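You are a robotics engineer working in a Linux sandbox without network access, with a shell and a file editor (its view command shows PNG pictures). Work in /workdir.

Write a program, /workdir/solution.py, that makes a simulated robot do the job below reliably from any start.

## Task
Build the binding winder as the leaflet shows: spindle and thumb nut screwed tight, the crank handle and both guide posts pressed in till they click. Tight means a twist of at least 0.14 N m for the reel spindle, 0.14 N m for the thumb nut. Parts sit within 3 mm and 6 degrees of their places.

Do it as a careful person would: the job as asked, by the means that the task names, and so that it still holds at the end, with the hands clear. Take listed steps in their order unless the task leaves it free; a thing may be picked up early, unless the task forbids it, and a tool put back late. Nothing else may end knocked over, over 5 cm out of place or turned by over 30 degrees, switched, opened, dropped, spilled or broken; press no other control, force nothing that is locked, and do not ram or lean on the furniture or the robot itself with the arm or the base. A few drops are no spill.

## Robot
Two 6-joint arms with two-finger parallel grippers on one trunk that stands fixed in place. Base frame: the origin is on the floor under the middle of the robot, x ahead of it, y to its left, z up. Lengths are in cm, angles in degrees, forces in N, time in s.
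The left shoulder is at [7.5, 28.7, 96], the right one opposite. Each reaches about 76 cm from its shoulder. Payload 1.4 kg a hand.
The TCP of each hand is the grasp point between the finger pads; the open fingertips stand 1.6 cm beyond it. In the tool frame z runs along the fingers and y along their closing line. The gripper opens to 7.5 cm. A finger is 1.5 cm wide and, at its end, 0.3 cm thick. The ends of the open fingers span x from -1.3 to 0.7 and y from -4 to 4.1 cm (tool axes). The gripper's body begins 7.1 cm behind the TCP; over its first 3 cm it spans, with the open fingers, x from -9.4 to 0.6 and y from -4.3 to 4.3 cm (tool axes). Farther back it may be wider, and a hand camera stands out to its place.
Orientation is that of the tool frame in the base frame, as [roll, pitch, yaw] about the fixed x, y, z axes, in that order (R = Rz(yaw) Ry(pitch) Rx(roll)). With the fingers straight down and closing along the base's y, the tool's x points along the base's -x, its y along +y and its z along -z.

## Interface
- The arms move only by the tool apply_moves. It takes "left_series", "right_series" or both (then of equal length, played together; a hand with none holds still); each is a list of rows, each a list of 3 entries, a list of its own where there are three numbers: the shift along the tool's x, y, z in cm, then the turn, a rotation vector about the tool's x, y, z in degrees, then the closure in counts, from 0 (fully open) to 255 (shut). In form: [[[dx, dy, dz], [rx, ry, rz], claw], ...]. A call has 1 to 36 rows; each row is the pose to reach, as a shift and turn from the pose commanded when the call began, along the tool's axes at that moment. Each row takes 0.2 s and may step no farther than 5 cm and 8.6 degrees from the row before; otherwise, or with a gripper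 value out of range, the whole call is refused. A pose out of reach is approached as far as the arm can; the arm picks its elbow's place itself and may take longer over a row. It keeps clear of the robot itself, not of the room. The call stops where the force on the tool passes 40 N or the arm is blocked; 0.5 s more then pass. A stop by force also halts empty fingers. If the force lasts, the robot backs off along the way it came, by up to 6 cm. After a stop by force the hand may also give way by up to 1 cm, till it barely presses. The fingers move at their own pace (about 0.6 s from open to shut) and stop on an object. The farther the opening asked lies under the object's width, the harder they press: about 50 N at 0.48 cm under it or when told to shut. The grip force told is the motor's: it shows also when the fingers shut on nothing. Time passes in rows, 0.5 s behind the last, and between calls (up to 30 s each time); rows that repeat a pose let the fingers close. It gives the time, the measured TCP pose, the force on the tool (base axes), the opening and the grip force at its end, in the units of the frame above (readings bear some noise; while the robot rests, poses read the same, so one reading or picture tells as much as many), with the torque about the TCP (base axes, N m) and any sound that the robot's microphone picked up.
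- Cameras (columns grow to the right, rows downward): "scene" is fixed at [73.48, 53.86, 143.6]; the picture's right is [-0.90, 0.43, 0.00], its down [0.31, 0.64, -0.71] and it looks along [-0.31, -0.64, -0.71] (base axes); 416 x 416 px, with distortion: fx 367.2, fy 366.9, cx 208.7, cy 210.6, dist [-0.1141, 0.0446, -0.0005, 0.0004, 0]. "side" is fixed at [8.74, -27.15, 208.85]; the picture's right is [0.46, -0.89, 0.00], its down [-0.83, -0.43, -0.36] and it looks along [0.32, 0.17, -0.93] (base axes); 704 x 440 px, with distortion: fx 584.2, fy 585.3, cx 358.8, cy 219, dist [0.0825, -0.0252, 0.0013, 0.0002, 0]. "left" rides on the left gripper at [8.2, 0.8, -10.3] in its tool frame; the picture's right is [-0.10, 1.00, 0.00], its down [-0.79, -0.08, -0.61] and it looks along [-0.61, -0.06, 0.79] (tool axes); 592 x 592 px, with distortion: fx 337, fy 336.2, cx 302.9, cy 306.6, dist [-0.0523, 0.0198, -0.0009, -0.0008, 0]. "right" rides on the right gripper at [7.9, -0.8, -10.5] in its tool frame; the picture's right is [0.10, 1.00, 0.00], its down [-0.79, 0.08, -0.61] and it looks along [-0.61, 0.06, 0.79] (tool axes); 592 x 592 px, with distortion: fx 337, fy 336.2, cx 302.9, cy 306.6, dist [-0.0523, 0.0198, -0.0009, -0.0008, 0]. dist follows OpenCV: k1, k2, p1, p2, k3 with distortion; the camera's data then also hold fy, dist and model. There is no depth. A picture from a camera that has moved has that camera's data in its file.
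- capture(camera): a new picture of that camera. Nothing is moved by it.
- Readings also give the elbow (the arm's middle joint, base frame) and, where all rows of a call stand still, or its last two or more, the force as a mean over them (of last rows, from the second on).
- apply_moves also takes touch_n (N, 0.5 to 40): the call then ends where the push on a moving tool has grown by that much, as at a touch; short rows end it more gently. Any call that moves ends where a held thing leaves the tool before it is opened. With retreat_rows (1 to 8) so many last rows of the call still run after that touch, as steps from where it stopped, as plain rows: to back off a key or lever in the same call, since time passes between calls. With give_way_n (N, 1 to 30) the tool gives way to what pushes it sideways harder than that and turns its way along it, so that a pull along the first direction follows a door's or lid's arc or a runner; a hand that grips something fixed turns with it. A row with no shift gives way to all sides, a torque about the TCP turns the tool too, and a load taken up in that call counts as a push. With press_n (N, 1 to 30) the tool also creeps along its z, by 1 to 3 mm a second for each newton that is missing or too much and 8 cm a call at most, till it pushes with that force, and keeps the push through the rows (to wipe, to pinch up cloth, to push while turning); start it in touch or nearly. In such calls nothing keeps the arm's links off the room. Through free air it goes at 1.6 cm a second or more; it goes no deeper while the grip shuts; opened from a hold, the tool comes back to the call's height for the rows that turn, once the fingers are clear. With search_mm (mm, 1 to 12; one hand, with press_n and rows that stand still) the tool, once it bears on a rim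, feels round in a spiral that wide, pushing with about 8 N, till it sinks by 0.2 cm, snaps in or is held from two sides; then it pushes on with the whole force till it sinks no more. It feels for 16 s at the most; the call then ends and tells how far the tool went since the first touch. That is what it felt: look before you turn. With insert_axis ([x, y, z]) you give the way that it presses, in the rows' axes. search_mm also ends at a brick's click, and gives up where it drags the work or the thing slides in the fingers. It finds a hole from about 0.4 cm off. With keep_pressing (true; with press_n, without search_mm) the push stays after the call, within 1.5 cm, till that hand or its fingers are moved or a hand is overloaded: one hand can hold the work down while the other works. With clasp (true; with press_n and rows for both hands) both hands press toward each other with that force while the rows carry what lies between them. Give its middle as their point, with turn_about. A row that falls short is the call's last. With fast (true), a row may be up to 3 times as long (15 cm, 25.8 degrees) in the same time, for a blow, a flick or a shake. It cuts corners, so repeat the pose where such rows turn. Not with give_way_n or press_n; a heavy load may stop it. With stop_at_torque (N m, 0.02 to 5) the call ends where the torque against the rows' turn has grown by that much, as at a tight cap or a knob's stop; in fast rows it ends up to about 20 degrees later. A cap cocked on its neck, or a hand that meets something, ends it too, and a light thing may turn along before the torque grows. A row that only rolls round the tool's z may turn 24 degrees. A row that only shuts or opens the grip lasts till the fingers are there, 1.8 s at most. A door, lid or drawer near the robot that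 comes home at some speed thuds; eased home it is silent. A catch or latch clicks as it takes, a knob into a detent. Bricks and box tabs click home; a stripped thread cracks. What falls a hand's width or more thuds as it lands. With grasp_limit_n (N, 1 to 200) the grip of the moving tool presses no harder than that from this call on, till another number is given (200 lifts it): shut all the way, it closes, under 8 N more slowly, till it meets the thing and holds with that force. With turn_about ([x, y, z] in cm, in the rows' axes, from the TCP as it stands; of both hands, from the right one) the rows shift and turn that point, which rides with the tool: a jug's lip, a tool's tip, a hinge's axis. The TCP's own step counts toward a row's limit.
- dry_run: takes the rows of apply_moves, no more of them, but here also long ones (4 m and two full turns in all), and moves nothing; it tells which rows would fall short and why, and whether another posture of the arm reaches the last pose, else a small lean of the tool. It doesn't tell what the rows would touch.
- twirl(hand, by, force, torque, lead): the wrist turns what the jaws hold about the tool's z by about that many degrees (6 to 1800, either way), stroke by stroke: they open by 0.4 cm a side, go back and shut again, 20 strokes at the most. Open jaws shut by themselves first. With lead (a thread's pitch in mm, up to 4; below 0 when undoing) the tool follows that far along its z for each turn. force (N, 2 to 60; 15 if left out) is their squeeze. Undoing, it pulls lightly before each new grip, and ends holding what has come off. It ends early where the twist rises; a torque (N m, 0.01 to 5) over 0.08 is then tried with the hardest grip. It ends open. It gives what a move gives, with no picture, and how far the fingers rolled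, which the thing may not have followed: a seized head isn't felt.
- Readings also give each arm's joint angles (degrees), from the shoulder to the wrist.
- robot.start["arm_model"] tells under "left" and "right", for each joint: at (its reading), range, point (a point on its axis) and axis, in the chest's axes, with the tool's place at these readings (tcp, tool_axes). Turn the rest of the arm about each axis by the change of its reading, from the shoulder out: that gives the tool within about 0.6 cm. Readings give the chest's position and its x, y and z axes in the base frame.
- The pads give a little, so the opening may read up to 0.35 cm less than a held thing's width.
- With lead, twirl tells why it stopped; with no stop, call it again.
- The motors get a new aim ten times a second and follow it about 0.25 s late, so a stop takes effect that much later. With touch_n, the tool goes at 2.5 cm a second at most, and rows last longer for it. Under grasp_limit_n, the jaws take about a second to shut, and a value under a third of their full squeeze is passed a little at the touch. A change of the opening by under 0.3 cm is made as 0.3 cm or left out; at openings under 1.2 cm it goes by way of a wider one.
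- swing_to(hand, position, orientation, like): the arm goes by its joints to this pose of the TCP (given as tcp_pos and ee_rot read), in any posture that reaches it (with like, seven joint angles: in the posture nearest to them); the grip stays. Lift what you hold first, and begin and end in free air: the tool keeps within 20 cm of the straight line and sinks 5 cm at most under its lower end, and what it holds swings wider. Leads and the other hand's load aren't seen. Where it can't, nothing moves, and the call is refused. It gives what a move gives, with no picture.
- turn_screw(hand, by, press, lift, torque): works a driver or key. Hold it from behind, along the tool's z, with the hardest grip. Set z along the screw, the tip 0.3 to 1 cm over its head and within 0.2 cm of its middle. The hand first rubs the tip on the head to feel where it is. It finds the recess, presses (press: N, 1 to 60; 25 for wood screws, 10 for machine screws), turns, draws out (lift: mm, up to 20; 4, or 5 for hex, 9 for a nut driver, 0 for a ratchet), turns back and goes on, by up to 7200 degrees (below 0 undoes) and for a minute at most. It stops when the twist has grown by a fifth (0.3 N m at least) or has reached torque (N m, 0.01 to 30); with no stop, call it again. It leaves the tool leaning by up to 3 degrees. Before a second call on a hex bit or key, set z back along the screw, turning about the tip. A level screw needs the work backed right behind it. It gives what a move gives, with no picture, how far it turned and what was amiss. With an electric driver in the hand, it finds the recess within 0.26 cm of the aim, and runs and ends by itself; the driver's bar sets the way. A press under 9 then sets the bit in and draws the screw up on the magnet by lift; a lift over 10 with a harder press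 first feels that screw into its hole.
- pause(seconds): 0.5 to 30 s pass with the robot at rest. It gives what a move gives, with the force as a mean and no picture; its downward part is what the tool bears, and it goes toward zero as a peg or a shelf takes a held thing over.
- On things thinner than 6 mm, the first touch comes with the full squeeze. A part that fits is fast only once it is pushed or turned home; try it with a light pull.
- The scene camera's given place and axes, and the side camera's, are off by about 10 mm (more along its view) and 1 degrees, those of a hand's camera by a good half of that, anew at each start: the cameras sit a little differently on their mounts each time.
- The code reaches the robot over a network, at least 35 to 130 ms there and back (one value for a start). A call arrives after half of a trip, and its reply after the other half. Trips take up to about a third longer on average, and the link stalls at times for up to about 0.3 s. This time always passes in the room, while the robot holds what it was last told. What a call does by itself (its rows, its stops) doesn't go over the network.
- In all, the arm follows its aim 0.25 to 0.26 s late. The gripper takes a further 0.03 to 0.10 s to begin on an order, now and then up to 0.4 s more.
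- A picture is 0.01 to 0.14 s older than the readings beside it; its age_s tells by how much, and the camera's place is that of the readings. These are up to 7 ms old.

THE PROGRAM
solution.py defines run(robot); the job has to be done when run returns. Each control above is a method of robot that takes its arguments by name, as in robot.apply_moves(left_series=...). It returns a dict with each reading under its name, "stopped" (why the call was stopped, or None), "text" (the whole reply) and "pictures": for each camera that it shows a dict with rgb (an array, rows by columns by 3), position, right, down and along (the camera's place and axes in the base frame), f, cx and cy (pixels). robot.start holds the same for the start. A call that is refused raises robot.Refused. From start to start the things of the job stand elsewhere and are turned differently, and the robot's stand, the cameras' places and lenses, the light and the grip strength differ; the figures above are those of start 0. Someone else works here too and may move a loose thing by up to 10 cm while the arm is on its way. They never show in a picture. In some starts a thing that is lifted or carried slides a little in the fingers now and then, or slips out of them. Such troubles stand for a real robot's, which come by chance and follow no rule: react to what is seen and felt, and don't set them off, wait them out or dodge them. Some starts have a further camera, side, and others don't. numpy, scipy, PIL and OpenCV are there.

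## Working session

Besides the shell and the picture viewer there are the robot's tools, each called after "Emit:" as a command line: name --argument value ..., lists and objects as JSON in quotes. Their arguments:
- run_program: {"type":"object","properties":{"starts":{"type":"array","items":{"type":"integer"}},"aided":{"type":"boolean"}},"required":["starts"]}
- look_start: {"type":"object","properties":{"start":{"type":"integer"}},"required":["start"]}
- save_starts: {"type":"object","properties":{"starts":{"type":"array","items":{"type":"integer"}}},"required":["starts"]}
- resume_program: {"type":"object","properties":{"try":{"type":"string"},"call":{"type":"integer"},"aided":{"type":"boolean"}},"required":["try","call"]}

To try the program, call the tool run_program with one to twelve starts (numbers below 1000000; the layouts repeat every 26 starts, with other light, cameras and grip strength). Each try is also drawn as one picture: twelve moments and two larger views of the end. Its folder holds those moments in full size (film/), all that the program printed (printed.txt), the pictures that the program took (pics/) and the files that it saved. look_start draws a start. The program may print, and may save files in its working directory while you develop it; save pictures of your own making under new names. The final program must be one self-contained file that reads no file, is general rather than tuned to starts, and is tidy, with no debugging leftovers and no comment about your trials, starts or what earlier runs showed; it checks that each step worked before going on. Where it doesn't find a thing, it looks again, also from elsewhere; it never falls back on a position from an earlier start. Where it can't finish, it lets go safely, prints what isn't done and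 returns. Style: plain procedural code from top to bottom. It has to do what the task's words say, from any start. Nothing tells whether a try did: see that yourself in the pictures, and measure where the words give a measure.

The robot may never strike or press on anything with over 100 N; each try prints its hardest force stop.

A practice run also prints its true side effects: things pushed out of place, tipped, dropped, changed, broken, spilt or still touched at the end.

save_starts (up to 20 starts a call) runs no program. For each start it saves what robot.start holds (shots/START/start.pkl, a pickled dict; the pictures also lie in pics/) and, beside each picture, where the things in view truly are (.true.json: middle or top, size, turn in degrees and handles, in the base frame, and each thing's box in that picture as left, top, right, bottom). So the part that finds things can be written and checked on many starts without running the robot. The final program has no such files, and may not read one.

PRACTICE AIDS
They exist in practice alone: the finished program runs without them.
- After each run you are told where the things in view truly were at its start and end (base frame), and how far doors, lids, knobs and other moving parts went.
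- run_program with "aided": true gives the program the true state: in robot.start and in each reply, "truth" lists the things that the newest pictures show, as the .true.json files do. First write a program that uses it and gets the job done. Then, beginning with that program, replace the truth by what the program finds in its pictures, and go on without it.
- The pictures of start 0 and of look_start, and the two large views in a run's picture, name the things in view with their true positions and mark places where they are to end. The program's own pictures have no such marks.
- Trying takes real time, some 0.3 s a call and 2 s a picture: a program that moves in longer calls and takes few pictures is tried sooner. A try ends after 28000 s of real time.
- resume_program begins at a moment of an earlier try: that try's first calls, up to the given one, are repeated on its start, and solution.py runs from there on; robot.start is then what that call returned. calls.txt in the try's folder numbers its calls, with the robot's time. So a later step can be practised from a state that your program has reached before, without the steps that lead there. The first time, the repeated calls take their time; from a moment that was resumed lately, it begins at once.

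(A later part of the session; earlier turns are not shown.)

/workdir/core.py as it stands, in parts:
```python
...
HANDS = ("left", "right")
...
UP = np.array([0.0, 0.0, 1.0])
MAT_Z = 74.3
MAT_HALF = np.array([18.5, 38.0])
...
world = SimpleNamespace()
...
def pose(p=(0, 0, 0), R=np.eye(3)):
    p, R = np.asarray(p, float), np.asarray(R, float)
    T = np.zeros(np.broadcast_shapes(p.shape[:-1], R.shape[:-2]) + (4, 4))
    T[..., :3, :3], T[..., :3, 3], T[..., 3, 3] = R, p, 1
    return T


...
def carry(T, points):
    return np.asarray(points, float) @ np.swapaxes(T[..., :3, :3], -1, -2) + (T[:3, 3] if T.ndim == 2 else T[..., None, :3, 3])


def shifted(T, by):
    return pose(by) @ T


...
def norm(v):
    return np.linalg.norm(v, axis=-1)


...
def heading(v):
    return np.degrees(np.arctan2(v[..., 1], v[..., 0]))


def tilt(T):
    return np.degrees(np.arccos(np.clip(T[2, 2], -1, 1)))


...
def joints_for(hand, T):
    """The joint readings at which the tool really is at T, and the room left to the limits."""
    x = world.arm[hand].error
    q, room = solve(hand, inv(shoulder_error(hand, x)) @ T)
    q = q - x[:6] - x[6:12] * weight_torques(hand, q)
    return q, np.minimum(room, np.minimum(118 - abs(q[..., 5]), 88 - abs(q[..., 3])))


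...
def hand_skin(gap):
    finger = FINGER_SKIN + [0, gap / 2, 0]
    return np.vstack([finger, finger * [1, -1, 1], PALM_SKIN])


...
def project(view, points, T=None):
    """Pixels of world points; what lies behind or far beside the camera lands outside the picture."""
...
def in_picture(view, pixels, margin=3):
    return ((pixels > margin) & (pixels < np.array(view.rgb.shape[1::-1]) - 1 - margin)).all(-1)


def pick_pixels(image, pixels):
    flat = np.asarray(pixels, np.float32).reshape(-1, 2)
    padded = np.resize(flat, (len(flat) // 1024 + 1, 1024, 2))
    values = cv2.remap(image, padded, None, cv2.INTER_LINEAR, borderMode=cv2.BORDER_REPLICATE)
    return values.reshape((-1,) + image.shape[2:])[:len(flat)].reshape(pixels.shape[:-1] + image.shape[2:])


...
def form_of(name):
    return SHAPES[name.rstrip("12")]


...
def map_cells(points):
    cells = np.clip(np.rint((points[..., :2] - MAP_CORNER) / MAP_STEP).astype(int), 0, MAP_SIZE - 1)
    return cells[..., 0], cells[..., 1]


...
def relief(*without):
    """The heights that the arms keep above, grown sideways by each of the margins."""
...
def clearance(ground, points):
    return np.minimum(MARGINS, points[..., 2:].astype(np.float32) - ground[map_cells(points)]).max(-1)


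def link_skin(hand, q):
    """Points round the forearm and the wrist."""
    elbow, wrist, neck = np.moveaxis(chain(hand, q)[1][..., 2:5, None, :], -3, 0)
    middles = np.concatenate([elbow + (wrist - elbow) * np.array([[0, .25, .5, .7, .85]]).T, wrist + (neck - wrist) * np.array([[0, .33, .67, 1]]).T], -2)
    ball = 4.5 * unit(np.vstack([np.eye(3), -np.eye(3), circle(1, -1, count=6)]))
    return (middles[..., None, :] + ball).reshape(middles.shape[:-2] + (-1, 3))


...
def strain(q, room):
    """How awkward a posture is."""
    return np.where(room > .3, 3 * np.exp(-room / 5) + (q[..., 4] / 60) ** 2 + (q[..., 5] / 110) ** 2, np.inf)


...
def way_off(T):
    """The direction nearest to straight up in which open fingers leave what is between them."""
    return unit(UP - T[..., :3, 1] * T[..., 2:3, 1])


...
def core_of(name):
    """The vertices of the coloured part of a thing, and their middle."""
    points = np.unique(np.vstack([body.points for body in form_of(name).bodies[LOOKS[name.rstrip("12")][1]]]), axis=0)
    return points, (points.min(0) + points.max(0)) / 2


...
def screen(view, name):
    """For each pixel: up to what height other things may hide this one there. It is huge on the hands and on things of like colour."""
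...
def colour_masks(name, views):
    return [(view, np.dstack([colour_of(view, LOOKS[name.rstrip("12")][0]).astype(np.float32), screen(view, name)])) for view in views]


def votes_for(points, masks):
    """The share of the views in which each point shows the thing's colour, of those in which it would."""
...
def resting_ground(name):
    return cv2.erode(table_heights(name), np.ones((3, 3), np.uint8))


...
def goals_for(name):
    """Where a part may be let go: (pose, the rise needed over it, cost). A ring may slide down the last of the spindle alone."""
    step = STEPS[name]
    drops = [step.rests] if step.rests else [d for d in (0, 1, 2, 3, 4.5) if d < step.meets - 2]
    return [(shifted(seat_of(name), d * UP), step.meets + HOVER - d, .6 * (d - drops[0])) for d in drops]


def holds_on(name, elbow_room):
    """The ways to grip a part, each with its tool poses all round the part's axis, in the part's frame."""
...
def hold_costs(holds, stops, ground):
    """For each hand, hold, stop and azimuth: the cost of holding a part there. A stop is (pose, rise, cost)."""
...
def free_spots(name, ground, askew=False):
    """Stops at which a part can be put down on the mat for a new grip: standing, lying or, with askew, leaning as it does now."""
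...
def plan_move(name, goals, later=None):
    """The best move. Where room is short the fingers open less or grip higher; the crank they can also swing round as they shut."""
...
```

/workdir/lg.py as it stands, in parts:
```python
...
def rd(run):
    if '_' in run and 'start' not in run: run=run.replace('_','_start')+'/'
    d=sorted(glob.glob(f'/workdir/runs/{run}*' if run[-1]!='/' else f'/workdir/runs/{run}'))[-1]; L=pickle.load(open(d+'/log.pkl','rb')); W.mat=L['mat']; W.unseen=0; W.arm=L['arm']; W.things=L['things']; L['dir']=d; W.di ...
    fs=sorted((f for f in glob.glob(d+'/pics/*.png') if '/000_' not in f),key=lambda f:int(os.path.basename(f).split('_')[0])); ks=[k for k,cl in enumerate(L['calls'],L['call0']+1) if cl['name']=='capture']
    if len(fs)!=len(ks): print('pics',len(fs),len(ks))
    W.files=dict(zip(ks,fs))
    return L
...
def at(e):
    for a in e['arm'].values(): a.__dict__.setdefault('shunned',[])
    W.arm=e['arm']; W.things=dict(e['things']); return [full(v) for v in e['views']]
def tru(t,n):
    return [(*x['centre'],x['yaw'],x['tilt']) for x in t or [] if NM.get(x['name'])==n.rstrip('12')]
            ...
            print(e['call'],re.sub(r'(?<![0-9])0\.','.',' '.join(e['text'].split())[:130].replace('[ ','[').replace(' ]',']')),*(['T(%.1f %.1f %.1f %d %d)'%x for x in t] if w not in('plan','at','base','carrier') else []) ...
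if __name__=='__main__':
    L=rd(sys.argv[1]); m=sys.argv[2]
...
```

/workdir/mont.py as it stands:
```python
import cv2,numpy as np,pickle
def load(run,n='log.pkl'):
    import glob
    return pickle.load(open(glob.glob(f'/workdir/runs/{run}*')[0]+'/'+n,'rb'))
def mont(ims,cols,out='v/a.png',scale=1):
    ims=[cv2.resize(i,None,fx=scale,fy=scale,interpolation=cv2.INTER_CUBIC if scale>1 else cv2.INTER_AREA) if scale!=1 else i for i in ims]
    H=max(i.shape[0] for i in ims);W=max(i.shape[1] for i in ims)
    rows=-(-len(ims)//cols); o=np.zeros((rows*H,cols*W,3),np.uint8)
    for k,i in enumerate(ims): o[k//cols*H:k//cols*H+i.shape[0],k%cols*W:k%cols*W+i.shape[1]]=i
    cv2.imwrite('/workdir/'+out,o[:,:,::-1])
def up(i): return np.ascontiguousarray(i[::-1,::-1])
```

View /workdir/v/a.png

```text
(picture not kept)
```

```bash
cd /workdir; nproc; cat > t68.py <<'E'
import lg,numpy as np,core as c,glob,cv2,sys,pickle
from core import *
from multiprocessing import Pool
def patches(name,masks,ground,mode,cache):
    box, size = form_of(name).box, np.ptp(core_of(name)[0], axis=0)
    grid = np.stack(np.meshgrid(np.arange(-19.8, 23, .33), np.arange(-47, 47, .33), indexing="ij"), -1) + world.mat
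    reach = int(1.5 * size[0]) + 8
    cells = np.moveaxis(np.indices((2 * reach + 1,) * 2) - reach, 0, -1) * .33
    scores=[]
    for lift in np.arange(.5, size.max() / 2 + 1.5, .8)[:5]:
        if lift not in cache: cache[lift]=votes_for(np.dstack([grid, ground[map_cells(grid)] + lift]), masks).astype(np.float32)
        votes=cache[lift]
        outside = norm(cells) - .4 * size[0]
        inner, rim = outside < 0, (outside > .8) & (outside < 2)
        k,wr=mode
        op=cv2.morphologyEx(votes,cv2.MORPH_OPEN,cv2.getStructuringElement(cv2.MORPH_ELLIPSE,(k,k))) if k else votes
        s=cv2.filter2D(op, -1, (inner / inner.sum()).astype(np.float32))-.8*cv2.filter2D(votes if wr else op, -1, (rim / rim.sum()).astype(np.float32))
        scores.append(s)
    score, out = np.max(scores, axis=0) * np.where((np.abs(grid - world.mat) > MAT_HALF).any(-1), .6, 1), []
    while len(out) < 12:
        k = np.unravel_index(score.argmax(), score.shape)
        out.append((grid[k],score[k])); score[norm(grid - grid[k]) < max(2.5, size.max() / 2)] = 0
    return out
MODES=[(0,0),(3,1),(5,1),(5,0)]
def one(d):
    try: L=lg.rd(d.split('/')[-1].replace('start',''))
    except Exception as ex: return []
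    res=[]
    for name in ('crank',):
      es=[e for e in L['log'] if e['text'].startswith('find_in '+name)]
      for e in es[:3]:
        t=lg.tru(e['truth'],name); 
        if not t: t=[x for e2 in L['log'] if e2['call']<=e['call'] for x in lg.tru(e2['truth'],name)][-1:]
        tb=[x for e2 in L['log'] for x in lg.tru(e2['truth'],'base')][:1]
        if not t or not tb: continue
        vs=lg.at(e); b0=[e2 for e2 in L['log'] if 'base' in e2['things']][0]['things']['base'][:2,3]
        p=np.array(t[0][:2])+b0-tb[0][:2]
        masks=colour_masks(name,vs); ground=resting_ground(name); cache={}; row=[]
        for m in MODES:
            ps=patches(name,masks,ground,m,cache); r=[i for i,(q,s) in enumerate(ps) if norm(q-p)<2.5]
            wrong=max(s for q,s in ps if norm(q-p)>=2.5)
            row.append((r[0] if r else 99, ps[r[0]][1] if r else 0, wrong))
        res.append((d[5:],e['call'],len(vs),row))
    return res
if __name__=='__main__':
    runs=sorted(glob.glob('runs/04[3-8]_start*'))
    with Pool(4) as P:
        for res in P.imap(one,runs):
            for d,call,n,row in res: print(d,call,n,' | '.join('%2d %.2f %.2f'%x for x in row),flush=True)
E
timeout 560 python3 t68.py 2>&1 | grep -v "^pics"
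```

```text
2
044_start75 48 20  0 0.85 0.56 |  0 0.84 0.52 |  0 0.79 0.19 |  0 0.82 0.24
044_start77 48 20  4 0.35 0.58 |  3 0.34 0.52 |  2 0.19 0.21 |  2 0.20 0.27
044_start77 537 20  0 0.47 0.47 |  0 0.47 0.38 |  0 0.45 0.25 |  0 0.46 0.30
044_start78 48 20  0 0.88 0.44 |  0 0.88 0.39 |  0 0.79 0.22 |  0 0.81 0.23
044_start79 48 20  0 0.78 0.39 |  0 0.75 0.29 |  0 0.74 0.14 |  0 0.75 0.15
044_start80 48 20  0 0.87 0.52 |  0 0.85 0.36 |  0 0.83 0.30 |  0 0.86 0.34
044_start81 48 20  2 0.47 0.56 |  2 0.42 0.51 |  0 0.34 0.23 |  0 0.36 0.30
044_start81 493 2  1 0.59 0.61 |  0 0.59 0.59 |  3 0.40 0.59 |  2 0.42 0.66
044_start82 48 20  0 0.86 0.42 |  0 0.86 0.29 |  0 0.63 0.18 |  0 0.64 0.19
044_start82 444 2  0 0.78 0.57 |  0 0.78 0.57 |  0 0.78 0.53 |  0 0.80 0.58
044_start83 48 20  0 0.91 0.51 |  0 0.91 0.42 |  0 0.91 0.35 |  0 0.92 0.38
044_start83 454 2  0 0.81 0.26 |  0 0.81 0.25 |  0 0.81 0.01 |  0 0.82 0.03
044_start84 48 20  0 0.82 0.57 |  0 0.81 0.50 |  0 0.74 0.29 |  0 0.80 0.32
044_start84 514 2  0 0.75 0.58 |  0 0.75 0.58 |  0 0.69 0.48 |  0 0.73 0.52
044_start85 48 20  0 0.70 0.50 |  0 0.68 0.41 |  0 0.66 0.15 |  0 0.68 0.19
044_start86 48 20  0 0.87 0.44 |  0 0.86 0.40 |  0 0.84 0.11 |  0 0.86 0.15
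044_start86 519 2  0 0.83 0.19 |  0 0.83 0.02 |  0 0.83 0.00 |  0 0.83 0.00
044_start87 48 20  0 0.82 0.72 |  0 0.82 0.69 |  0 0.69 0.57 |  0 0.70 0.61
047_start113 48 20  0 0.82 0.69 |  0 0.79 0.67 |  0 0.65 0.50 |  0 0.66 0.54
047_start116 48 20  0 0.53 0.38 |  0 0.50 0.29 |  0 0.49 0.13 |  0 0.51 0.14
047_start117 49 20  0 0.85 0.48 |  0 0.85 0.35 |  0 0.71 0.17 |  0 0.74 0.20
047_start117 466 2  0 0.79 0.63 |  0 0.78 0.63 |  0 0.74 0.62 |  0 0.78 0.62
047_start118 48 20  0 0.89 0.43 |  0 0.89 0.38 |  0 0.86 0.22 |  0 0.89 0.24
047_start119 48 20  0 0.91 0.50 |  0 0.91 0.44 |  0 0.91 0.36 |  0 0.91 0.43
047_start120 48 20  0 0.77 0.53 |  0 0.77 0.47 |  0 0.54 0.28 |  0 0.56 0.30
047_start121 49 20  0 0.68 0.57 |  0 0.65 0.52 |  0 0.43 0.33 |  0 0.51 0.36
047_start122 48 20  0 0.89 0.52 |  0 0.89 0.43 |  0 0.86 0.31 |  0 0.87 0.35
047_start123 48 20  0 0.82 0.43 |  0 0.82 0.32 |  0 0.77 0.30 |  0 0.78 0.33
047_start124 48 20  0 0.90 0.46 |  0 0.89 0.35 |  0 0.67 0.19 |  0 0.68 0.22
047_start125 48 20  0 0.83 0.56 |  0 0.83 0.47 |  0 0.77 0.36 |  0 0.78 0.38
047_start126 48 20  0 0.89 0.44 |  0 0.89 0.33 |  0 0.73 0.23 |  0 0.75 0.21
048_start113 48 20  0 0.83 0.70 |  0 0.81 0.68 |  0 0.68 0.55 |  0 0.69 0.61
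048_start124 48 20  0 0.90 0.46 |  0 0.90 0.37 |  0 0.72 0.17 |  0 0.73 0.20
048_start127 48 20  0 0.87 0.56 |  0 0.85 0.51 |  0 0.77 0.20 |  0 0.80 0.26
048_start128 48 20  0 0.87 0.46 |  0 0.87 0.40 |  0 0.80 0.26 |  0 0.84 0.30
048_start128 495 2  0 0.80 0.49 |  0 0.80 0.38 |  0 0.79 0.41 |  0 0.81 0.42
048_start128 509 2  0 0.79 0.56 |  0 0.79 0.49 |  0 0.79 0.43 |  0 0.81 0.47
048_start129 48 20 99 0.00 0.64 | 99 0.00 0.60 |  4 0.24 0.41 |  6 0.25 0.43
048_start129 557 20 99 0.00 0.65 | 99 0.00 0.63 |  8 0.19 0.52 |  9 0.21 0.58
048_start129 599 20 99 0.00 0.65 | 99 0.00 0.62 |  7 0.21 0.51 |  8 0.23 0.56
048_start130 48 20  0 0.88 0.46 |  0 0.87 0.42 |  0 0.78 0.22 |  0 0.80 0.23
048_start131 48 20  0 0.79 0.45 |  0 0.79 0.34 |  0 0.56 0.13 |  0 0.57 0.16
048_start132 48 20  0 0.80 0.50 |  0 0.73 0.40 |  0 0.55 0.26 |  0 0.56 0.29
048_start133 48 20  2 0.54 0.57 |  0 0.54 0.53 |  0 0.37 0.20 |  0 0.38 0.28
048_start134 48 20  0 0.92 0.34 |  0 0.91 0.30 |  0 0.85 0.14 |  0 0.85 0.14
048_start134 454 2  0 0.77 0.59 |  0 0.77 0.59 |  0 0.75 0.13 |  0 0.80 0.00
048_start134 463 2  0 0.74 0.54 |  0 0.74 0.47 |  0 0.74 0.35 |  0 0.80 0.36
048_start135 49 20  0 0.91 0.37 |  0 0.91 0.33 |  0 0.90 0.31 |  0 0.92 0.33
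048_start135 499 1  2 0.30 0.57 |  1 0.30 0.57 |  1 0.30 0.57 |  1 0.33 0.61
048_start139 48 20  0 0.83 0.61 |  0 0.82 0.59 |  0 0.69 0.38 |  0 0.70 0.43
```

```bash
cd /workdir; python3 lg.py 048_134 t 420 475 guess,base,carrier; echo; python3 lg.py 048_135 t 440 505 guess,base
```

```text
421 firm nut -3 .04 .24 T(46.7 -7.5 88.6 179 0)
422 firm nut -6 .00 .26 T(46.7 -7.5 88.6 176 0)
428 inspect nut .86 [.02 .04 .2] T(46.7 -7.5 88.6 176 0)
428 DONE nut T(46.7 -7.5 88.6 176 0)
432 confirm crank .78 [.2 -1.83 -1.58 -.02 .01 -.02] T(34.8 -3.6 75.1 -147 84)
432 plan crank right 85.00 2.40 3.40 True 2.89
435 approach crank .82 True [-.01 -. .07 -.03 .01 .] T(34.8 -3.6 75.1 -147 84)
437 at crank [-.11 .03 -.26 -.02 -.08 -.09]
440 sight crank .00 .82 [.03 .53 -.36 -. -.03 .01] 1.71 T(35.0 -3.5 77.7 -140 84)
441 STOP right stopped in row 36 (right hand): the held thing left the tool; the commanded pose is now the measured one .00
442 TROUBLE crank the crank slipped out of the fingers T(38.6 -11.5 75.2 178 84)
448 confirm base .78 [-. -.02 -.04 -.02 . .] T(46.7 -3.0 76.3 -90 0)
450 confirm block .95 [. -.01 -.03 -. -.02 -.01] T(33.2 -26.5 75.2 -90 0)
454 confirm crank .18 [1.47 9.88 -2.56 -.35 .29 .22] T(38.6 -11.5 75.2 178 84)
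454 find_in crank .78 T(38.6 -11.5 75.2 178 84)
454 rake crank right 50.00 .00 [. 1. .] T(38.6 -11.5 75.2 178 84)
463 confirm crank .26 [33.61 -.33 167.72 -.02 4.2 -.04] T(38.5 -7.5 75.1 -177 84)
463 find_in crank .68 T(38.5 -7.5 75.1 -177 84)
463 rake crank right 50.00 10.00 [-. -1. .] T(38.5 -7.5 75.1 -177 84)
472 confirm crank .27 [.15 .01 -9.19 -.24 -.25 -.06] T(39.0 -10.8 75.1 -175 84)
472 find_in crank .69 T(39.0 -10.8 75.1 -175 84)
472 TROUBLE crank no hand gets at the crank T(39.0 -10.8 75.1 -175 84)

441 firm nut -3 .01 .26 T(46.7 -7.5 88.6 -39 0)
442 firm nut -6 .07 .22 T(46.6 -7.5 88.6 -42 0)
448 inspect nut .89 [.07 .07 .26] T(46.7 -7.5 88.6 -42 0)
448 DONE nut T(46.7 -7.5 88.6 -42 0)
452 confirm crank .77 [-.66 -2.15 .71 .02 .02 -.01] T(58.2 -19.5 75.1 -49 84)
452 plan crank right 85.00 2.40 3.40 True 6.37
455 approach crank .82 True [-.02 .01 .04 -.01 -.01 .] T(58.2 -19.5 75.1 -49 84)
457 at crank [-.3 -.18 .32 .01 -.05 .09]
460 sight crank .00 .76 [.17 .44 -1.8 .01 -.12 .01] 1.75 T(57.9 -19.5 77.9 -43 84)
462 sight crank .00 .78 [.09 .93 -.77 -.01 -.01 -.01] 1.73 T(46.8 -11.9 91.5 -100 2)
466 sight crank .00 .68 [.04 .35 -.36 -.06 -.01 .07] 1.73 T(46.5 -12.0 89.9 -100 2)
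466 carrier socket .89 -1.50 [. -.03 .]
467 home crank [.05 .93 .91] T(46.6 -12.1 89.3 -100 2)
470 sight crank .00 .66 [.01 -9.24 .53 -.15 .05 .48] 1.73 T(46.6 -12.1 88.7 -100 3)
470 rim crank .72 .10 [.5 .37 9.3] [.5 .3 2.5] T(46.6 -12.1 88.7 -100 3)
471 jam crank .25 [.48 .8 1.7] [-1.4 .7 .6] T(46.9 -12.3 89.2 -99 5)
475 press crank 17 set() [.36 .79 1.27] T(46.8 -12.4 89.1 -100 6)
476 press crank 23 set() [.3 .79 .91] T(46.8 -12.5 89.1 -100 6)
477 press crank 30 set() [.21 .76 .86] T(46.7 -12.5 89.1 -100 6)
483 carrier socket .86 3.75 [.07 .01 .01]
483 inspect crank .37 [. -12.31 .12] T(62.9 -24.0 74.9 168 84)
483 TROUBLE crank the crank is not on its place T(62.9 -24.0 74.9 168 84)
491 confirm base .75 [. -.03 .02 -.03 .01 .] T(46.7 -3.0 76.3 -90 0)
493 confirm block 1.00 [. -.01 .03 -.01 .02 .] T(33.2 -26.5 75.2 -90 0)
497 carrier socket .91 .00 [.01 .01 .01]
497 inspect crank .37 [. -12.33 .15] T(62.9 -24.0 74.9 168 84)
499 confirm crank .10 [-. -. -. -.09 -.02 -.] T(62.9 -24.0 74.9 168 84)
499 find_in crank .83 T(62.9 -24.0 74.9 168 84)
503 confirm crank .77 [-.37 .23 -2.43 -.22 -.03 .07] T(62.9 -24.0 74.9 168 84)
503 TROUBLE crank no hand gets at the crank T(62.9 -24.0 74.9 168 84)
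```

```bash
cd /workdir; python3 - <<'E'
import cv2,glob,numpy as np
a=cv2.imread('runs/048_start134/film.png')[600:]; b=cv2.imread('runs/048_start135/film.png')[600:]
cv2.imwrite('v/a.png',np.vstack([a,b]))
E
```

```text
(no output)
```

View /workdir/v/a.png

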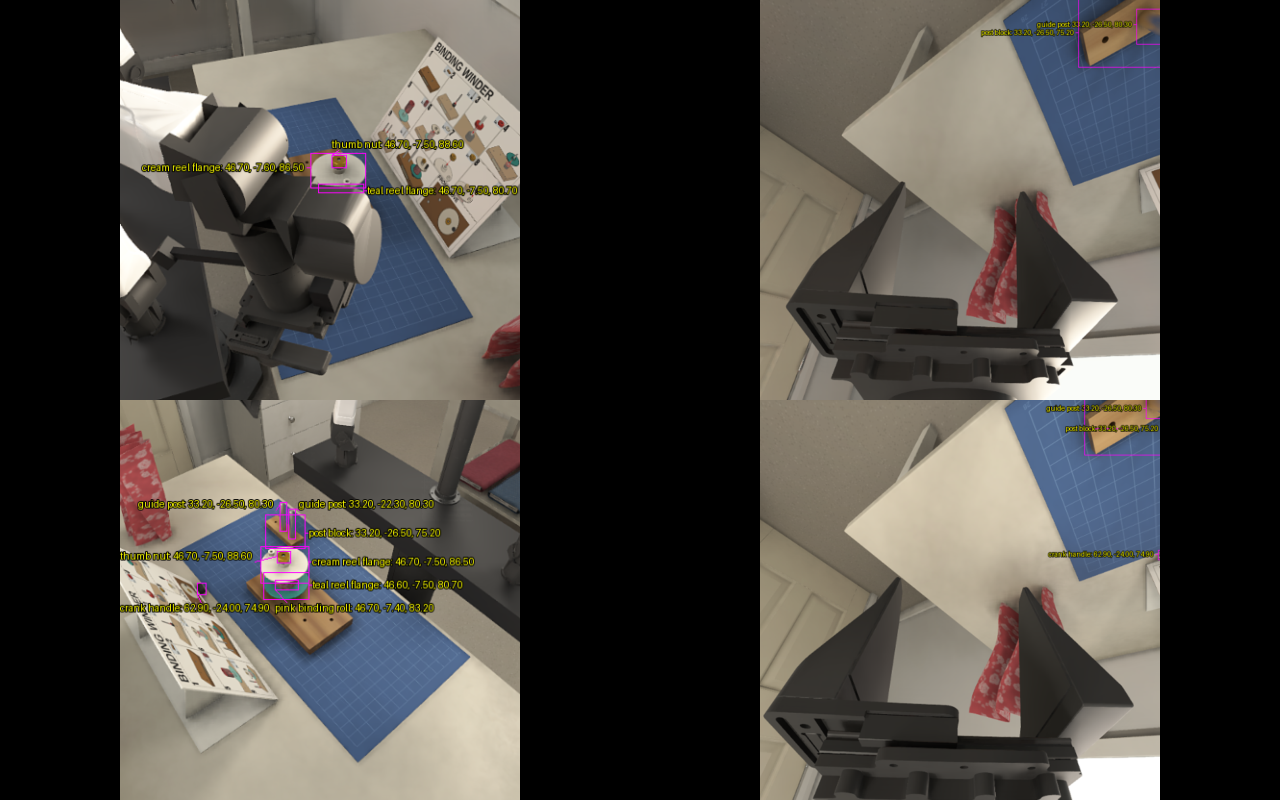

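```bash
cd /workdir; cat > t69.py <<'E'
import lg,numpy as np,core as c,sys
from core import *
for run,call in (('048_134',454),('048_134',463),('048_134',472),('048_135',503)):
    L=lg.rd(run)
    e=[e for e in L['log'] if e['call']==call][-1]
    lg.at(e); world.arms_apart=5.8; name='crank'
    T=world.things[name]; print(run,call,world.mat,T[:3,3],T[:3,2],world.things['base'][:3,3],world.things['spindle'][:3,3])
    g=relief(name)
    for er in (.8,.4):
      holds=holds_on(name,er)
      for high in (0,.33):
        s=hold_costs(holds,[(shifted(T,high*UP),3,0)],g); en=hold_costs(holds,goals_for(name),g)
        print(er,high,s.min((1,2,3)),(s.min((2,3))+en.min((2,3))).min(1))
    # diagnose
    holds=holds_on(name,.4); P=np.array([h.poses for h in holds]); poses=shifted(T,.33*UP)@P
    for hand in HANDS:
        q,room=joints_for(hand,poses); room=np.minimum(room, joints_for(hand, pose(3 * way_off(poses)) @ poses)[1])
        cost=strain(q,room-.7)+(poses[...,2,1]/.25)**2
        k=np.nonzero(cost<6)
        if not len(k[0]): print(hand,'no reach'); continue
        points=hand_skin(holds[0].opening); comfort = np.clip(.25 + .15 * (norm(points[:, [0, 2]] - [0, 1.5]) - .6), .25, 1.5)
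        E=clearance(g, carry(poses[k], points))/comfort; LK=clearance(g, link_skin(hand, q[k])).min(-1)
        ease=np.minimum(E.min(-1),LK)
        for j in np.argsort(-ease)[:4]:
            p=poses[k][j]; print('  ',hand,'pitch %.0f az %.0f'%(180-tilt(p),heading(p[:3,2])),'ease %.2f link %.2f'%(E[j].min(),LK[j]),points[E[j].argmin()],carry(p,points[E[j].argmin()]))
E
python3 t69.py; python3 lg.py 048_135 p 466,470 4 3.5 320
```

```text
048_134 454 [43. -3.] [ 38.5  -13.3   74.97] [-0.03  1.    0.09] [46.51 -3.01 74.38] [46.56 -7.52 77.09]
0.8 0 [inf inf] [inf inf]
0.8 0.33 [4.22 3.78] [inf inf]
0.4 0 [inf inf] [inf inf]
0.4 0.33 [4.01 3.58] [inf inf]
   left pitch 49 az 6 ease 0.57 link 2.25 [-1.56 -2.03  0.47] [ 39.14 -13.63  76.8 ]
   left pitch 39 az 8 ease -0.05 link 2.25 [-8.86  3.9  -5.52] [41.15 -8.44 86.39]
   left pitch 59 az 5 ease -0.39 link 2.25 [  9.94  -2.1  -12.4 ] [ 21.9  -14.02  73.71]
   left pitch 29 az 11 ease -2.08 link 2.25 [-6.17  3.9  -4.4 ] [41.13 -8.18 83.47]
   right pitch 49 az 6 ease 0.57 link 2.25 [-1.56 -2.03  0.47] [ 39.14 -13.63  76.8 ]
   right pitch 39 az 8 ease -0.05 link 2.25 [-8.86  3.9  -5.52] [41.15 -8.44 86.39]
   right pitch 59 az 5 ease -0.39 link 1.86 [  9.94  -2.1  -12.4 ] [ 21.9  -14.02  73.71]
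   right pitch 29 az 11 ease -2.08 link 2.25 [-6.17  3.9  -4.4 ] [41.13 -8.18 83.47]
048_134 463 [43. -3.] [38.59 -9.3  74.98] [-0.14  0.99  0.09] [46.51 -3.01 74.38] [46.56 -7.52 77.09]
0.8 0 [inf inf] [inf inf]
0.8 0.33 [inf inf] [inf inf]
0.4 0 [inf inf] [inf inf]
0.4 0.33 [7.16  inf] [inf inf]
   left pitch 27 az 18 ease 1.00 link 2.25 [0.55 1.3  1.55] [39.25 -8.67 75.11]
   left pitch 17 az 24 ease 0.67 link 2.25 [  9.1   -0.52 -11.31] [43.66 -7.48 89.83]
   left pitch 47 az 13 ease 0.33 link 2.25 [-9.4   1.3  -5.48] [40.08 -6.93 86.81]
   left pitch 37 az 14 ease 0.23 link 2.25 [-9.4  3.9 -5.3] [ 27.67 -12.86  74.64]
   right pitch 47 az 13 ease 0.33 link 2.25 [-9.4   1.3  -5.48] [40.08 -6.93 86.81]
   right pitch 56 az 11 ease 0.09 link 2.25 [  9.94  -2.1  -12.4 ] [ 22.11 -11.79  74.44]
   right pitch 37 az 14 ease -1.52 link 2.25 [-7.49 -1.3  -4.5 ] [41.37 -9.16 84.19]
   right pitch 66 az 10 ease -1.82 link 0.00 [  9.94  -2.1  -12.4 ] [ 22.47 -11.49  71.57]
048_134 472 [43. -3.] [ 39.07 -12.54  74.98] [-0.13  0.99  0.09] [46.51 -3.01 74.38] [46.56 -7.52 77.09]
0.8 0 [inf inf] [inf inf]
0.8 0.33 [inf inf] [inf inf]
0.4 0 [inf inf] [inf inf]
0.4 0.33 [inf inf] [inf inf]
   left pitch 79 az 9 ease -5.18 link 0.11 [-0.6  -1.6   1.55] [ 39.69 -12.28  75.81]
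   left pitch 69 az 10 ease -5.66 link 1.50 [-0.6  -1.6   1.55] [ 39.77 -12.26  75.69]
   left pitch 29 az 6 ease -5.77 link 2.25 [-0.6   1.3   1.55] [ 40.2  -10.64  75.66]
   left pitch 29 az -4 ease -5.89 link 2.25 [0.55 1.3  1.55] [40.12 -9.54 75.63]
   right pitch 29 az 6 ease -5.78 link 2.25 [ 0.55 -1.3   1.55] [ 40.2  -10.59  75.66]
   right pitch 29 az -4 ease -5.89 link 2.25 [-0.6  -1.3   1.55] [40.12 -9.49 75.63]
   right pitch 30 az 17 ease -5.93 link 2.25 [ 0.55 -1.3   1.55] [ 40.22 -10.53  75.62]
   right pitch 30 az -14 ease -6.06 link 2.25 [-0.6  -1.3   1.55] [40.15 -9.54 75.59]
048_135 503 [42.5 -5. ] [ 61.84 -27.74  74.7 ] [0.24 0.97 0.08] [46.01 -5.01 74.38] [46.03 -9.59 77.1 ]
0.8 0 [inf inf] [inf inf]
0.8 0.33 [inf inf] [inf inf]
0.4 0 [inf inf] [inf inf]
0.4 0.33 [inf inf] [inf inf]
left no reach
   right pitch 59 az -11 ease -4.06 link 2.25 [-0.6   1.6   1.55] [ 63.42 -24.64  75.53]
   right pitch 79 az -13 ease -4.64 link 1.00 [0.55 1.3  1.55] [ 63.02 -24.78  74.64]
   right pitch 49 az -10 ease -4.71 link 2.25 [-0.6   1.3   1.55] [ 63.38 -24.93  75.37]
   right pitch 69 az -12 ease -4.90 link 1.50 [0.55 1.3  1.55] [ 62.91 -24.74  74.57]
```

View /workdir/v/a.png

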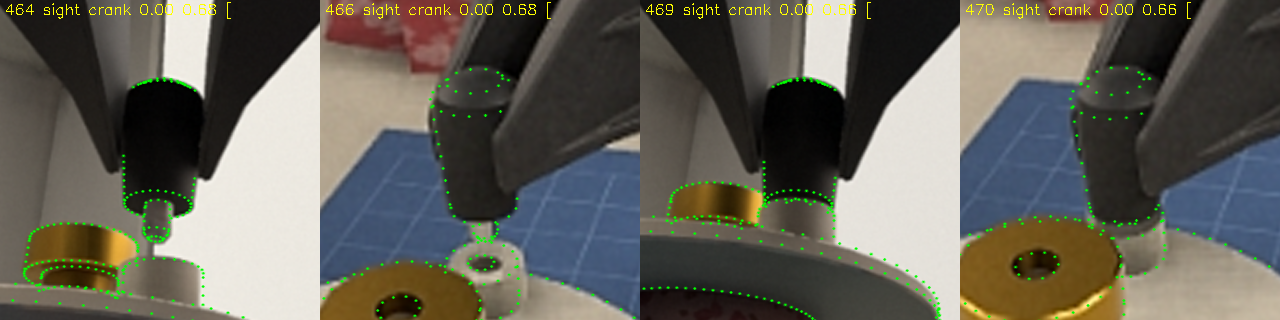

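```bash
cd /workdir; cat src/e_fit.py; cat > t70.py <<'E'
import lg,numpy as np,core as c,sys
from core import *
for run,call in (('048_134',454),('048_134',463)):
    L=lg.rd(run)
    for e in [e for e in L['log'] if e['call']==call and e['text'].split()[0] in('rake','find_in')]:
        lg.at(e); world.arms_apart=5.8; name='crank'
        p=plan_move(name,goals_for(name)); print(e['text'],world.things[name][:3,3],p.cost,p.final,p.hold.across,world.unseen)
        g=relief(name); spots=free_spots(name,g); holds=holds_on(name,.8)
        each=hold_costs(holds,spots,g).min(3); print(len(spots),each[:,-2:].min(2),each.min())
E
python3 t70.py
```

```text
# ---------------------------------------------------------------- fitting shapes to pictures

def form_of(name):
    return SHAPES[name.rstrip("12")]


def place_of(name):
    """A thing's pose in the world, also while a hand holds it."""
    for hand, arm in world.arm.items():
        if arm.held == name:
            return tool(hand) @ arm.grip
    return world.things[name]


def moved_to(name, T):
    """Records a thing's pose. What stands in the base or the block goes along with it."""
    box = form_of(name).box
    if box and name in world.things:
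        back = inv(world.things[name])
        for other, place in world.things.items():
            x, y, z = (back @ place)[:3, 3]
            if abs(x) < box[0] / 2 and abs(y) < box[1] / 2 and z > .4:
                world.things[other] = T @ back @ place
    world.things[name] = T


def bodies_except(*names):
    return [(place_of(name), body) for name in world.things if name not in names for body in form_of(name).bodies]


def edges_for(view, name, T):
    """The outline of a thing at T, with its points a few pixels apart in the view."""
    eye, form = view.T[:3, 3], form_of(name)
    return outline(form, carry(inv(T), eye), max(norm(eye - T[:3, 3]) / view.K[0, 0] * 4, .5 if form.box else 0))


def visible_edges(view, name, T):
    """Edge points of a thing at T that the view shows: in the thing's frame, as pixels, and the edges' normals."""
    eye, (local, ways) = view.T[:3, 3], edges_for(view, name, T)
    points = carry(T, local)
    pixels = project(view, points)
    along = project(view, points + .05 * ways @ T[:3, :3].T) - pixels
    k = np.nonzero(in_picture(view, pixels, 8) & (norm(along) > 1e-4))[0]
    k = k[~blocked(points[k], eye, [b for hand, (S, gap) in view.hands.items() for b in hand_bodies(S, gap, hand != view.hand)], .1)]
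    k = k[~blocked(points[k], eye, bodies_except(name, "cream" * (name == "socket")), -.06)]
    return local[k], pixels[k], unit(along[k])[:, ::-1] * [1, -1]


def exposure(name, T, views):
    """How much of a thing at T the views would show, counted in whole outlines."""
    return sum(len(visible_edges(view, name, T)[0]) / max(len(edges_for(view, name, T)[0]), 1) for view in views)


def contrast(view, pixels, normals):
    """How sharply the colour changes across an edge at these pixels, relative to the brightness."""
    a, b = pick_pixels(view.smooth, pixels + normals), pick_pixels(view.smooth, pixels - normals)
    return norm(a - b) / (norm(a + b) / 2 + 60)


def find_edges(view, pixels, normals, reach):
    """How far along each normal the nearest clear edge lies, and how clear it is (0 to 1)."""
    steps = np.arange(-reach - .5, reach + .51, .5)
    across = pixels[:, None] + steps[:, None] * normals[:, None]
    along = 1.5 * normals[:, None, ::-1] * [1, -1]
    sharp = sum(contrast(view, across + k * along, normals[:, None]) for k in (-1, 0, 1)) / 3
    left, middle, right = sharp[:, :-2], sharp[:, 1:-1], sharp[:, 2:]
    score = ((middle >= left) & (middle > right)) * np.minimum(middle, .2 + .2 * middle) * np.exp(-(steps[1:-1] / reach) ** 2)
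    n, k = np.arange(len(pixels)), score.argmax(1)
    fine = .25 * (left - right)[n, k] / np.minimum((left - 2 * middle + right)[n, k], -1e-9)
    return steps[k + 1] + fine.clip(-.25, .25), (score[n, k] > 0) * np.clip((middle[n, k] - .025) / .08, 0, 1)


def frame_in(view, hand):
    return np.eye(4) if hand is None else view.hands[hand][0]


def edge_scores(name, T, candidates, views, step, hand=None):
    """How well the edges agree at each of several poses near T, which lie about step apart."""
    score = np.zeros(len(candidates))
    for view in views:
        F = frame_in(view, hand)
        local, _, normals = visible_edges(view, name, F @ T)
        if len(local):
            k = slice(None, None, len(local) // 120 + 1)
            pixels = project(view, carry(F @ candidates, local[k]))
            width = max(1.5, .6 * step * view.K[0, 0] / norm((F @ T)[:3, 3] - view.T[:3, 3]))
            score += np.minimum(contrast(view, pixels, width * normals[k]), .3).mean(1) * min(1, 2 * exposure(name, F @ T, [view]))
    return score


def fit_pose(name, T, views, spread, hand=None, reaches=(6, 4, 3, 2, 2), about=None):
    """Fits a thing's pose (in the tool frame, if hand is given) to the edges in the views.

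    spread tells how far it may be from T, as a turn about the point `about` on its axis and a shift.
    Returns the pose and the share of its outline that was found. The holding hand's own camera is not
    trusted for the distance: a seventh unknown takes up the size at which it sees the thing."""
    pivot = pose((0, 0, form_of(name).top / 2 if about is None else about))
    start, d, share = T @ pivot, np.zeros(7), 0
    prior = np.diag(np.r_[spread, .6] ** -2.0)
    for reach in reaches:
        trials, found = nudged(start, d[:6] + np.eye(7, 6, -1) * 1e-3) @ inv(pivot), []
        for view in views:
            F = frame_in(view, hand)
            sight = unit(start[:3, 3] - (inv(F) @ view.T)[:3, 3]) * (view.hand == hand)
            seen = F @ pose(d[6] * sight) @ trials
            local, pixels, normals = visible_edges(view, name, seen[0])
            if len(local) > 3:
                rows = (((project(view, carry(seen[1:], local)) - pixels) * normals).sum(-1) / 1e-3).T
                found.append((np.column_stack([rows, rows[:, 3:] @ sight]), *find_edges(view, pixels, normals, reach),
                              np.full(len(local), min(1, (60 if hand is None else 25) / len(local)))))
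        if not found:
            return trials[0], 0
        A, miss, clear, count = (np.concatenate(column) for column in zip(*found))
        step = np.zeros(7)
        for scale in (reach / 2, reach / 3, reach / 3):
            weight = .5 * clear / (1 + ((miss - A @ step) / scale) ** 2) ** 2
            step = np.linalg.solve((A.T * weight) @ A + prior, A.T @ (weight * miss) - prior @ d)
        d = d + step
        share = np.average((clear > .3) & (np.abs(miss - A @ step) < 1.2), weights=count)
    return nudged(start, d[:6]) @ inv(pivot), share


def fit_nearby(name, T, views, spread, content):
    """Like fit_pose. A fit can cling to the wrong edges, so one whose share is under content is tried again from places around."""
    best = fit_pose(name, T, views, spread)
    for step in np.vstack([circle(.6, 0, count=6), circle(1.2, 0, count=10)]) if best[1] < content else ():
        other, share = fit_pose(name, shifted(T, step), views, spread)
        if share > best[1] + .05:
            best = other, share
    return best
find_in crank 0.78 [ 34.98 -12.95  74.3 ] 2.09849400552586 True True 0
71 [[inf inf]
 [inf inf]] 0.4058900078899058
rake crank right 50.00 0.00 [0. 1. 0.] [ 38.5  -13.3   74.97] inf True True 0
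71 [[inf inf]
 [inf inf]] 0.4058900078899058
find_in crank 0.68 [ 38.5  -11.05  74.97] inf True True 0
71 [[inf inf]
 [inf inf]] 0.4058694296220496
rake crank right 50.00 10.00 [-0. -1.  0.] [38.59 -9.3  74.98] inf True True 0
71 [[inf inf]
 [inf inf]] 0.4058694296220496
```

```bash
cd /workdir; cat > t71.py <<'E'
import lg,numpy as np,core as c,glob,cv2,warnings
warnings.simplefilter('ignore')
from core import *
ims=[]
for run in ('048_135','048_134','048_113','048_128','048_129','048_130','048_131','048_127'):
    L=lg.rd(run)
    e=[e for e in L['log'] if e['text'].startswith('survey')][0]
    vs=lg.at(e); world.things={}
    xs=np.arange(16,27,.1); ys=np.arange(-55,55,.1)
    G=np.stack(np.meshgrid(xs,ys,indexing='ij'),-1)+world.mat; P=np.dstack([G,0*G[...,0]+MAT_Z-.3])
    acc=[]
    for v in vs:
        px=project(v,P); col=pick_pixels(v.smooth,px).astype(np.float32); col[~in_picture(v,px)|(pick_pixels(screen(v,'crank'),px)>150)]=np.nan; acc.append(col)
    m=np.nan_to_num(np.nanmedian(np.array(acc),axis=0)).astype(np.uint8)
    for x in (19.5,22): m[int((x-16)*10),::6]=(255,0,0)
    ims.append(m[::-1]); ims.append(np.zeros((2,len(ys),3),np.uint8))
cv2.imwrite('v/a.png',np.vstack(ims)[:,:,::-1])
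E
python3 t71.py
```

```text
(no output)
```

View /workdir/v/a.png

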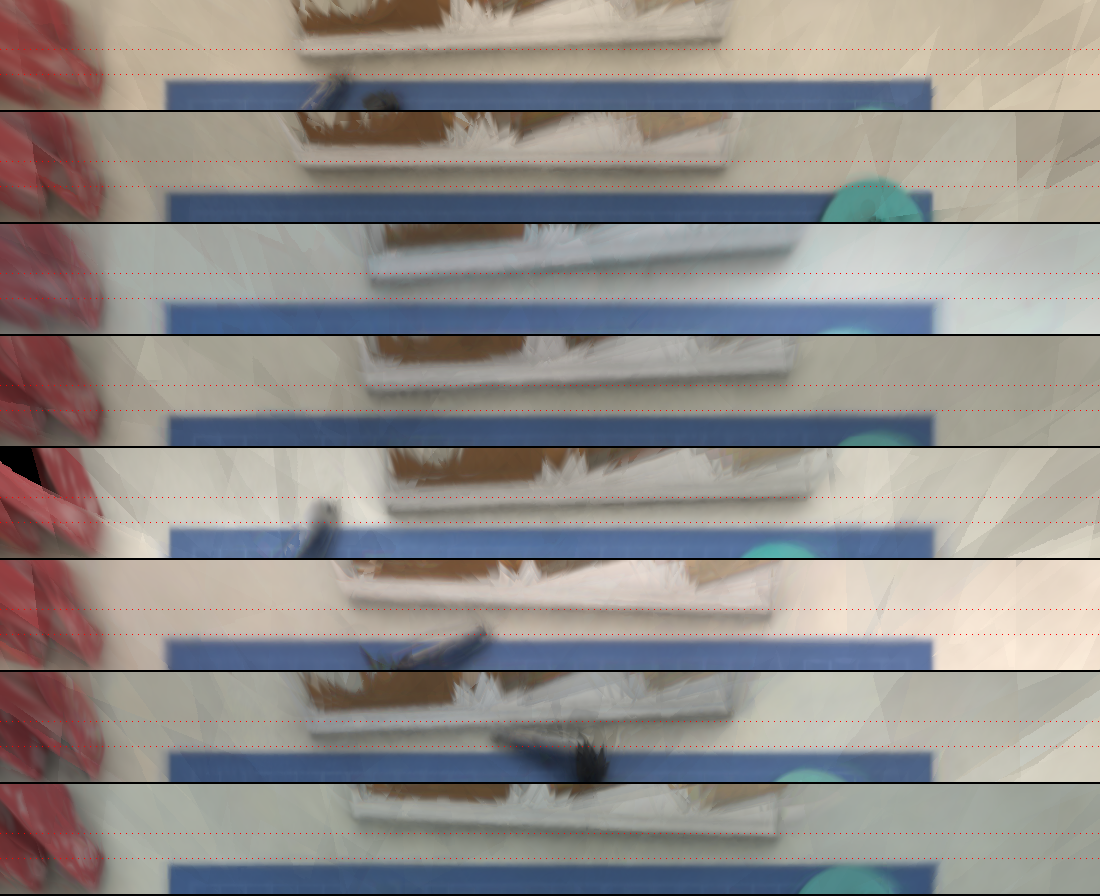

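```bash
cd /workdir; cat > t72.py <<'E'
import lg,numpy as np,core as c,glob,cv2,warnings
warnings.simplefilter('ignore')
from core import *
for run in ('048_135','048_134','048_131','048_127','048_129'):
    L=lg.rd(run)
    e=[e for e in L['log'] if e['text'].startswith('survey')][0]
    vs=lg.at(e); world.things={}
    scr=[screen(v,'crank') for v in vs]
    s,y=np.meshgrid(np.arange(2,22,.4),np.arange(-14,14,.4),indexing='ij'); best=[]
    for ang in range(45,76,3):
      for foot in np.arange(20,24,.4):
        for skew in (-.06,-.03,0,.03,.06):
          P=np.dstack([world.mat[0]+foot+skew*y+s*np.cos(np.radians(ang)),world.mat[1]+y,MAT_Z-.3+s*np.sin(np.radians(ang))]); acc=[]
          for v,sc in zip(vs,scr):
            px=project(v,P); col=pick_pixels(v.smooth,px).mean(-1); col[~in_picture(v,px)|(pick_pixels(sc,px)>150)]=np.nan; acc.append(col/np.nanmean(col))
          acc=np.array(acc); n=np.isfinite(acc).sum(0)
          best.append((np.nanmean(np.nanvar(acc,axis=0)[n>2]),ang,round(foot,1),skew))
    print(run,sorted(best)[:3],flush=True)
E
timeout 500 python3 t72.py
```

```text
048_135 [(np.float32(0.004723249), 60, np.float64(21.6), 0.06), (np.float32(0.004864544), 60, np.float64(21.6), 0.03), (np.float32(0.005294682), 60, np.float64(21.2), 0.03)]
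048_134 [(np.float32(0.0036659983), 60, np.float64(20.4), 0), (np.float32(0.004336862), 60, np.float64(20.4), 0.03), (np.float32(0.004508693), 60, np.float64(20.4), -0.03)]
048_131 [(np.float32(0.004228254), 60, np.float64(20.8), 0.06), (np.float32(0.0045372816), 60, np.float64(20.8), 0.03), (np.float32(0.0057910206), 60, np.float64(21.2), 0.06)]
048_127 [(np.float32(0.006066443), 60, np.float64(21.6), -0.03), (np.float32(0.0061992453), 60, np.float64(21.6), -0.06), (np.float32(0.0073082275), 60, np.float64(21.6), 0)]
048_129 [(np.float32(0.0056072786), 60, np.float64(20.4), 0.03), (np.float32(0.0060649295), 60, np.float64(20.4), 0.06), (np.float32(0.006274991), 60, np.float64(20.4), 0)]
```

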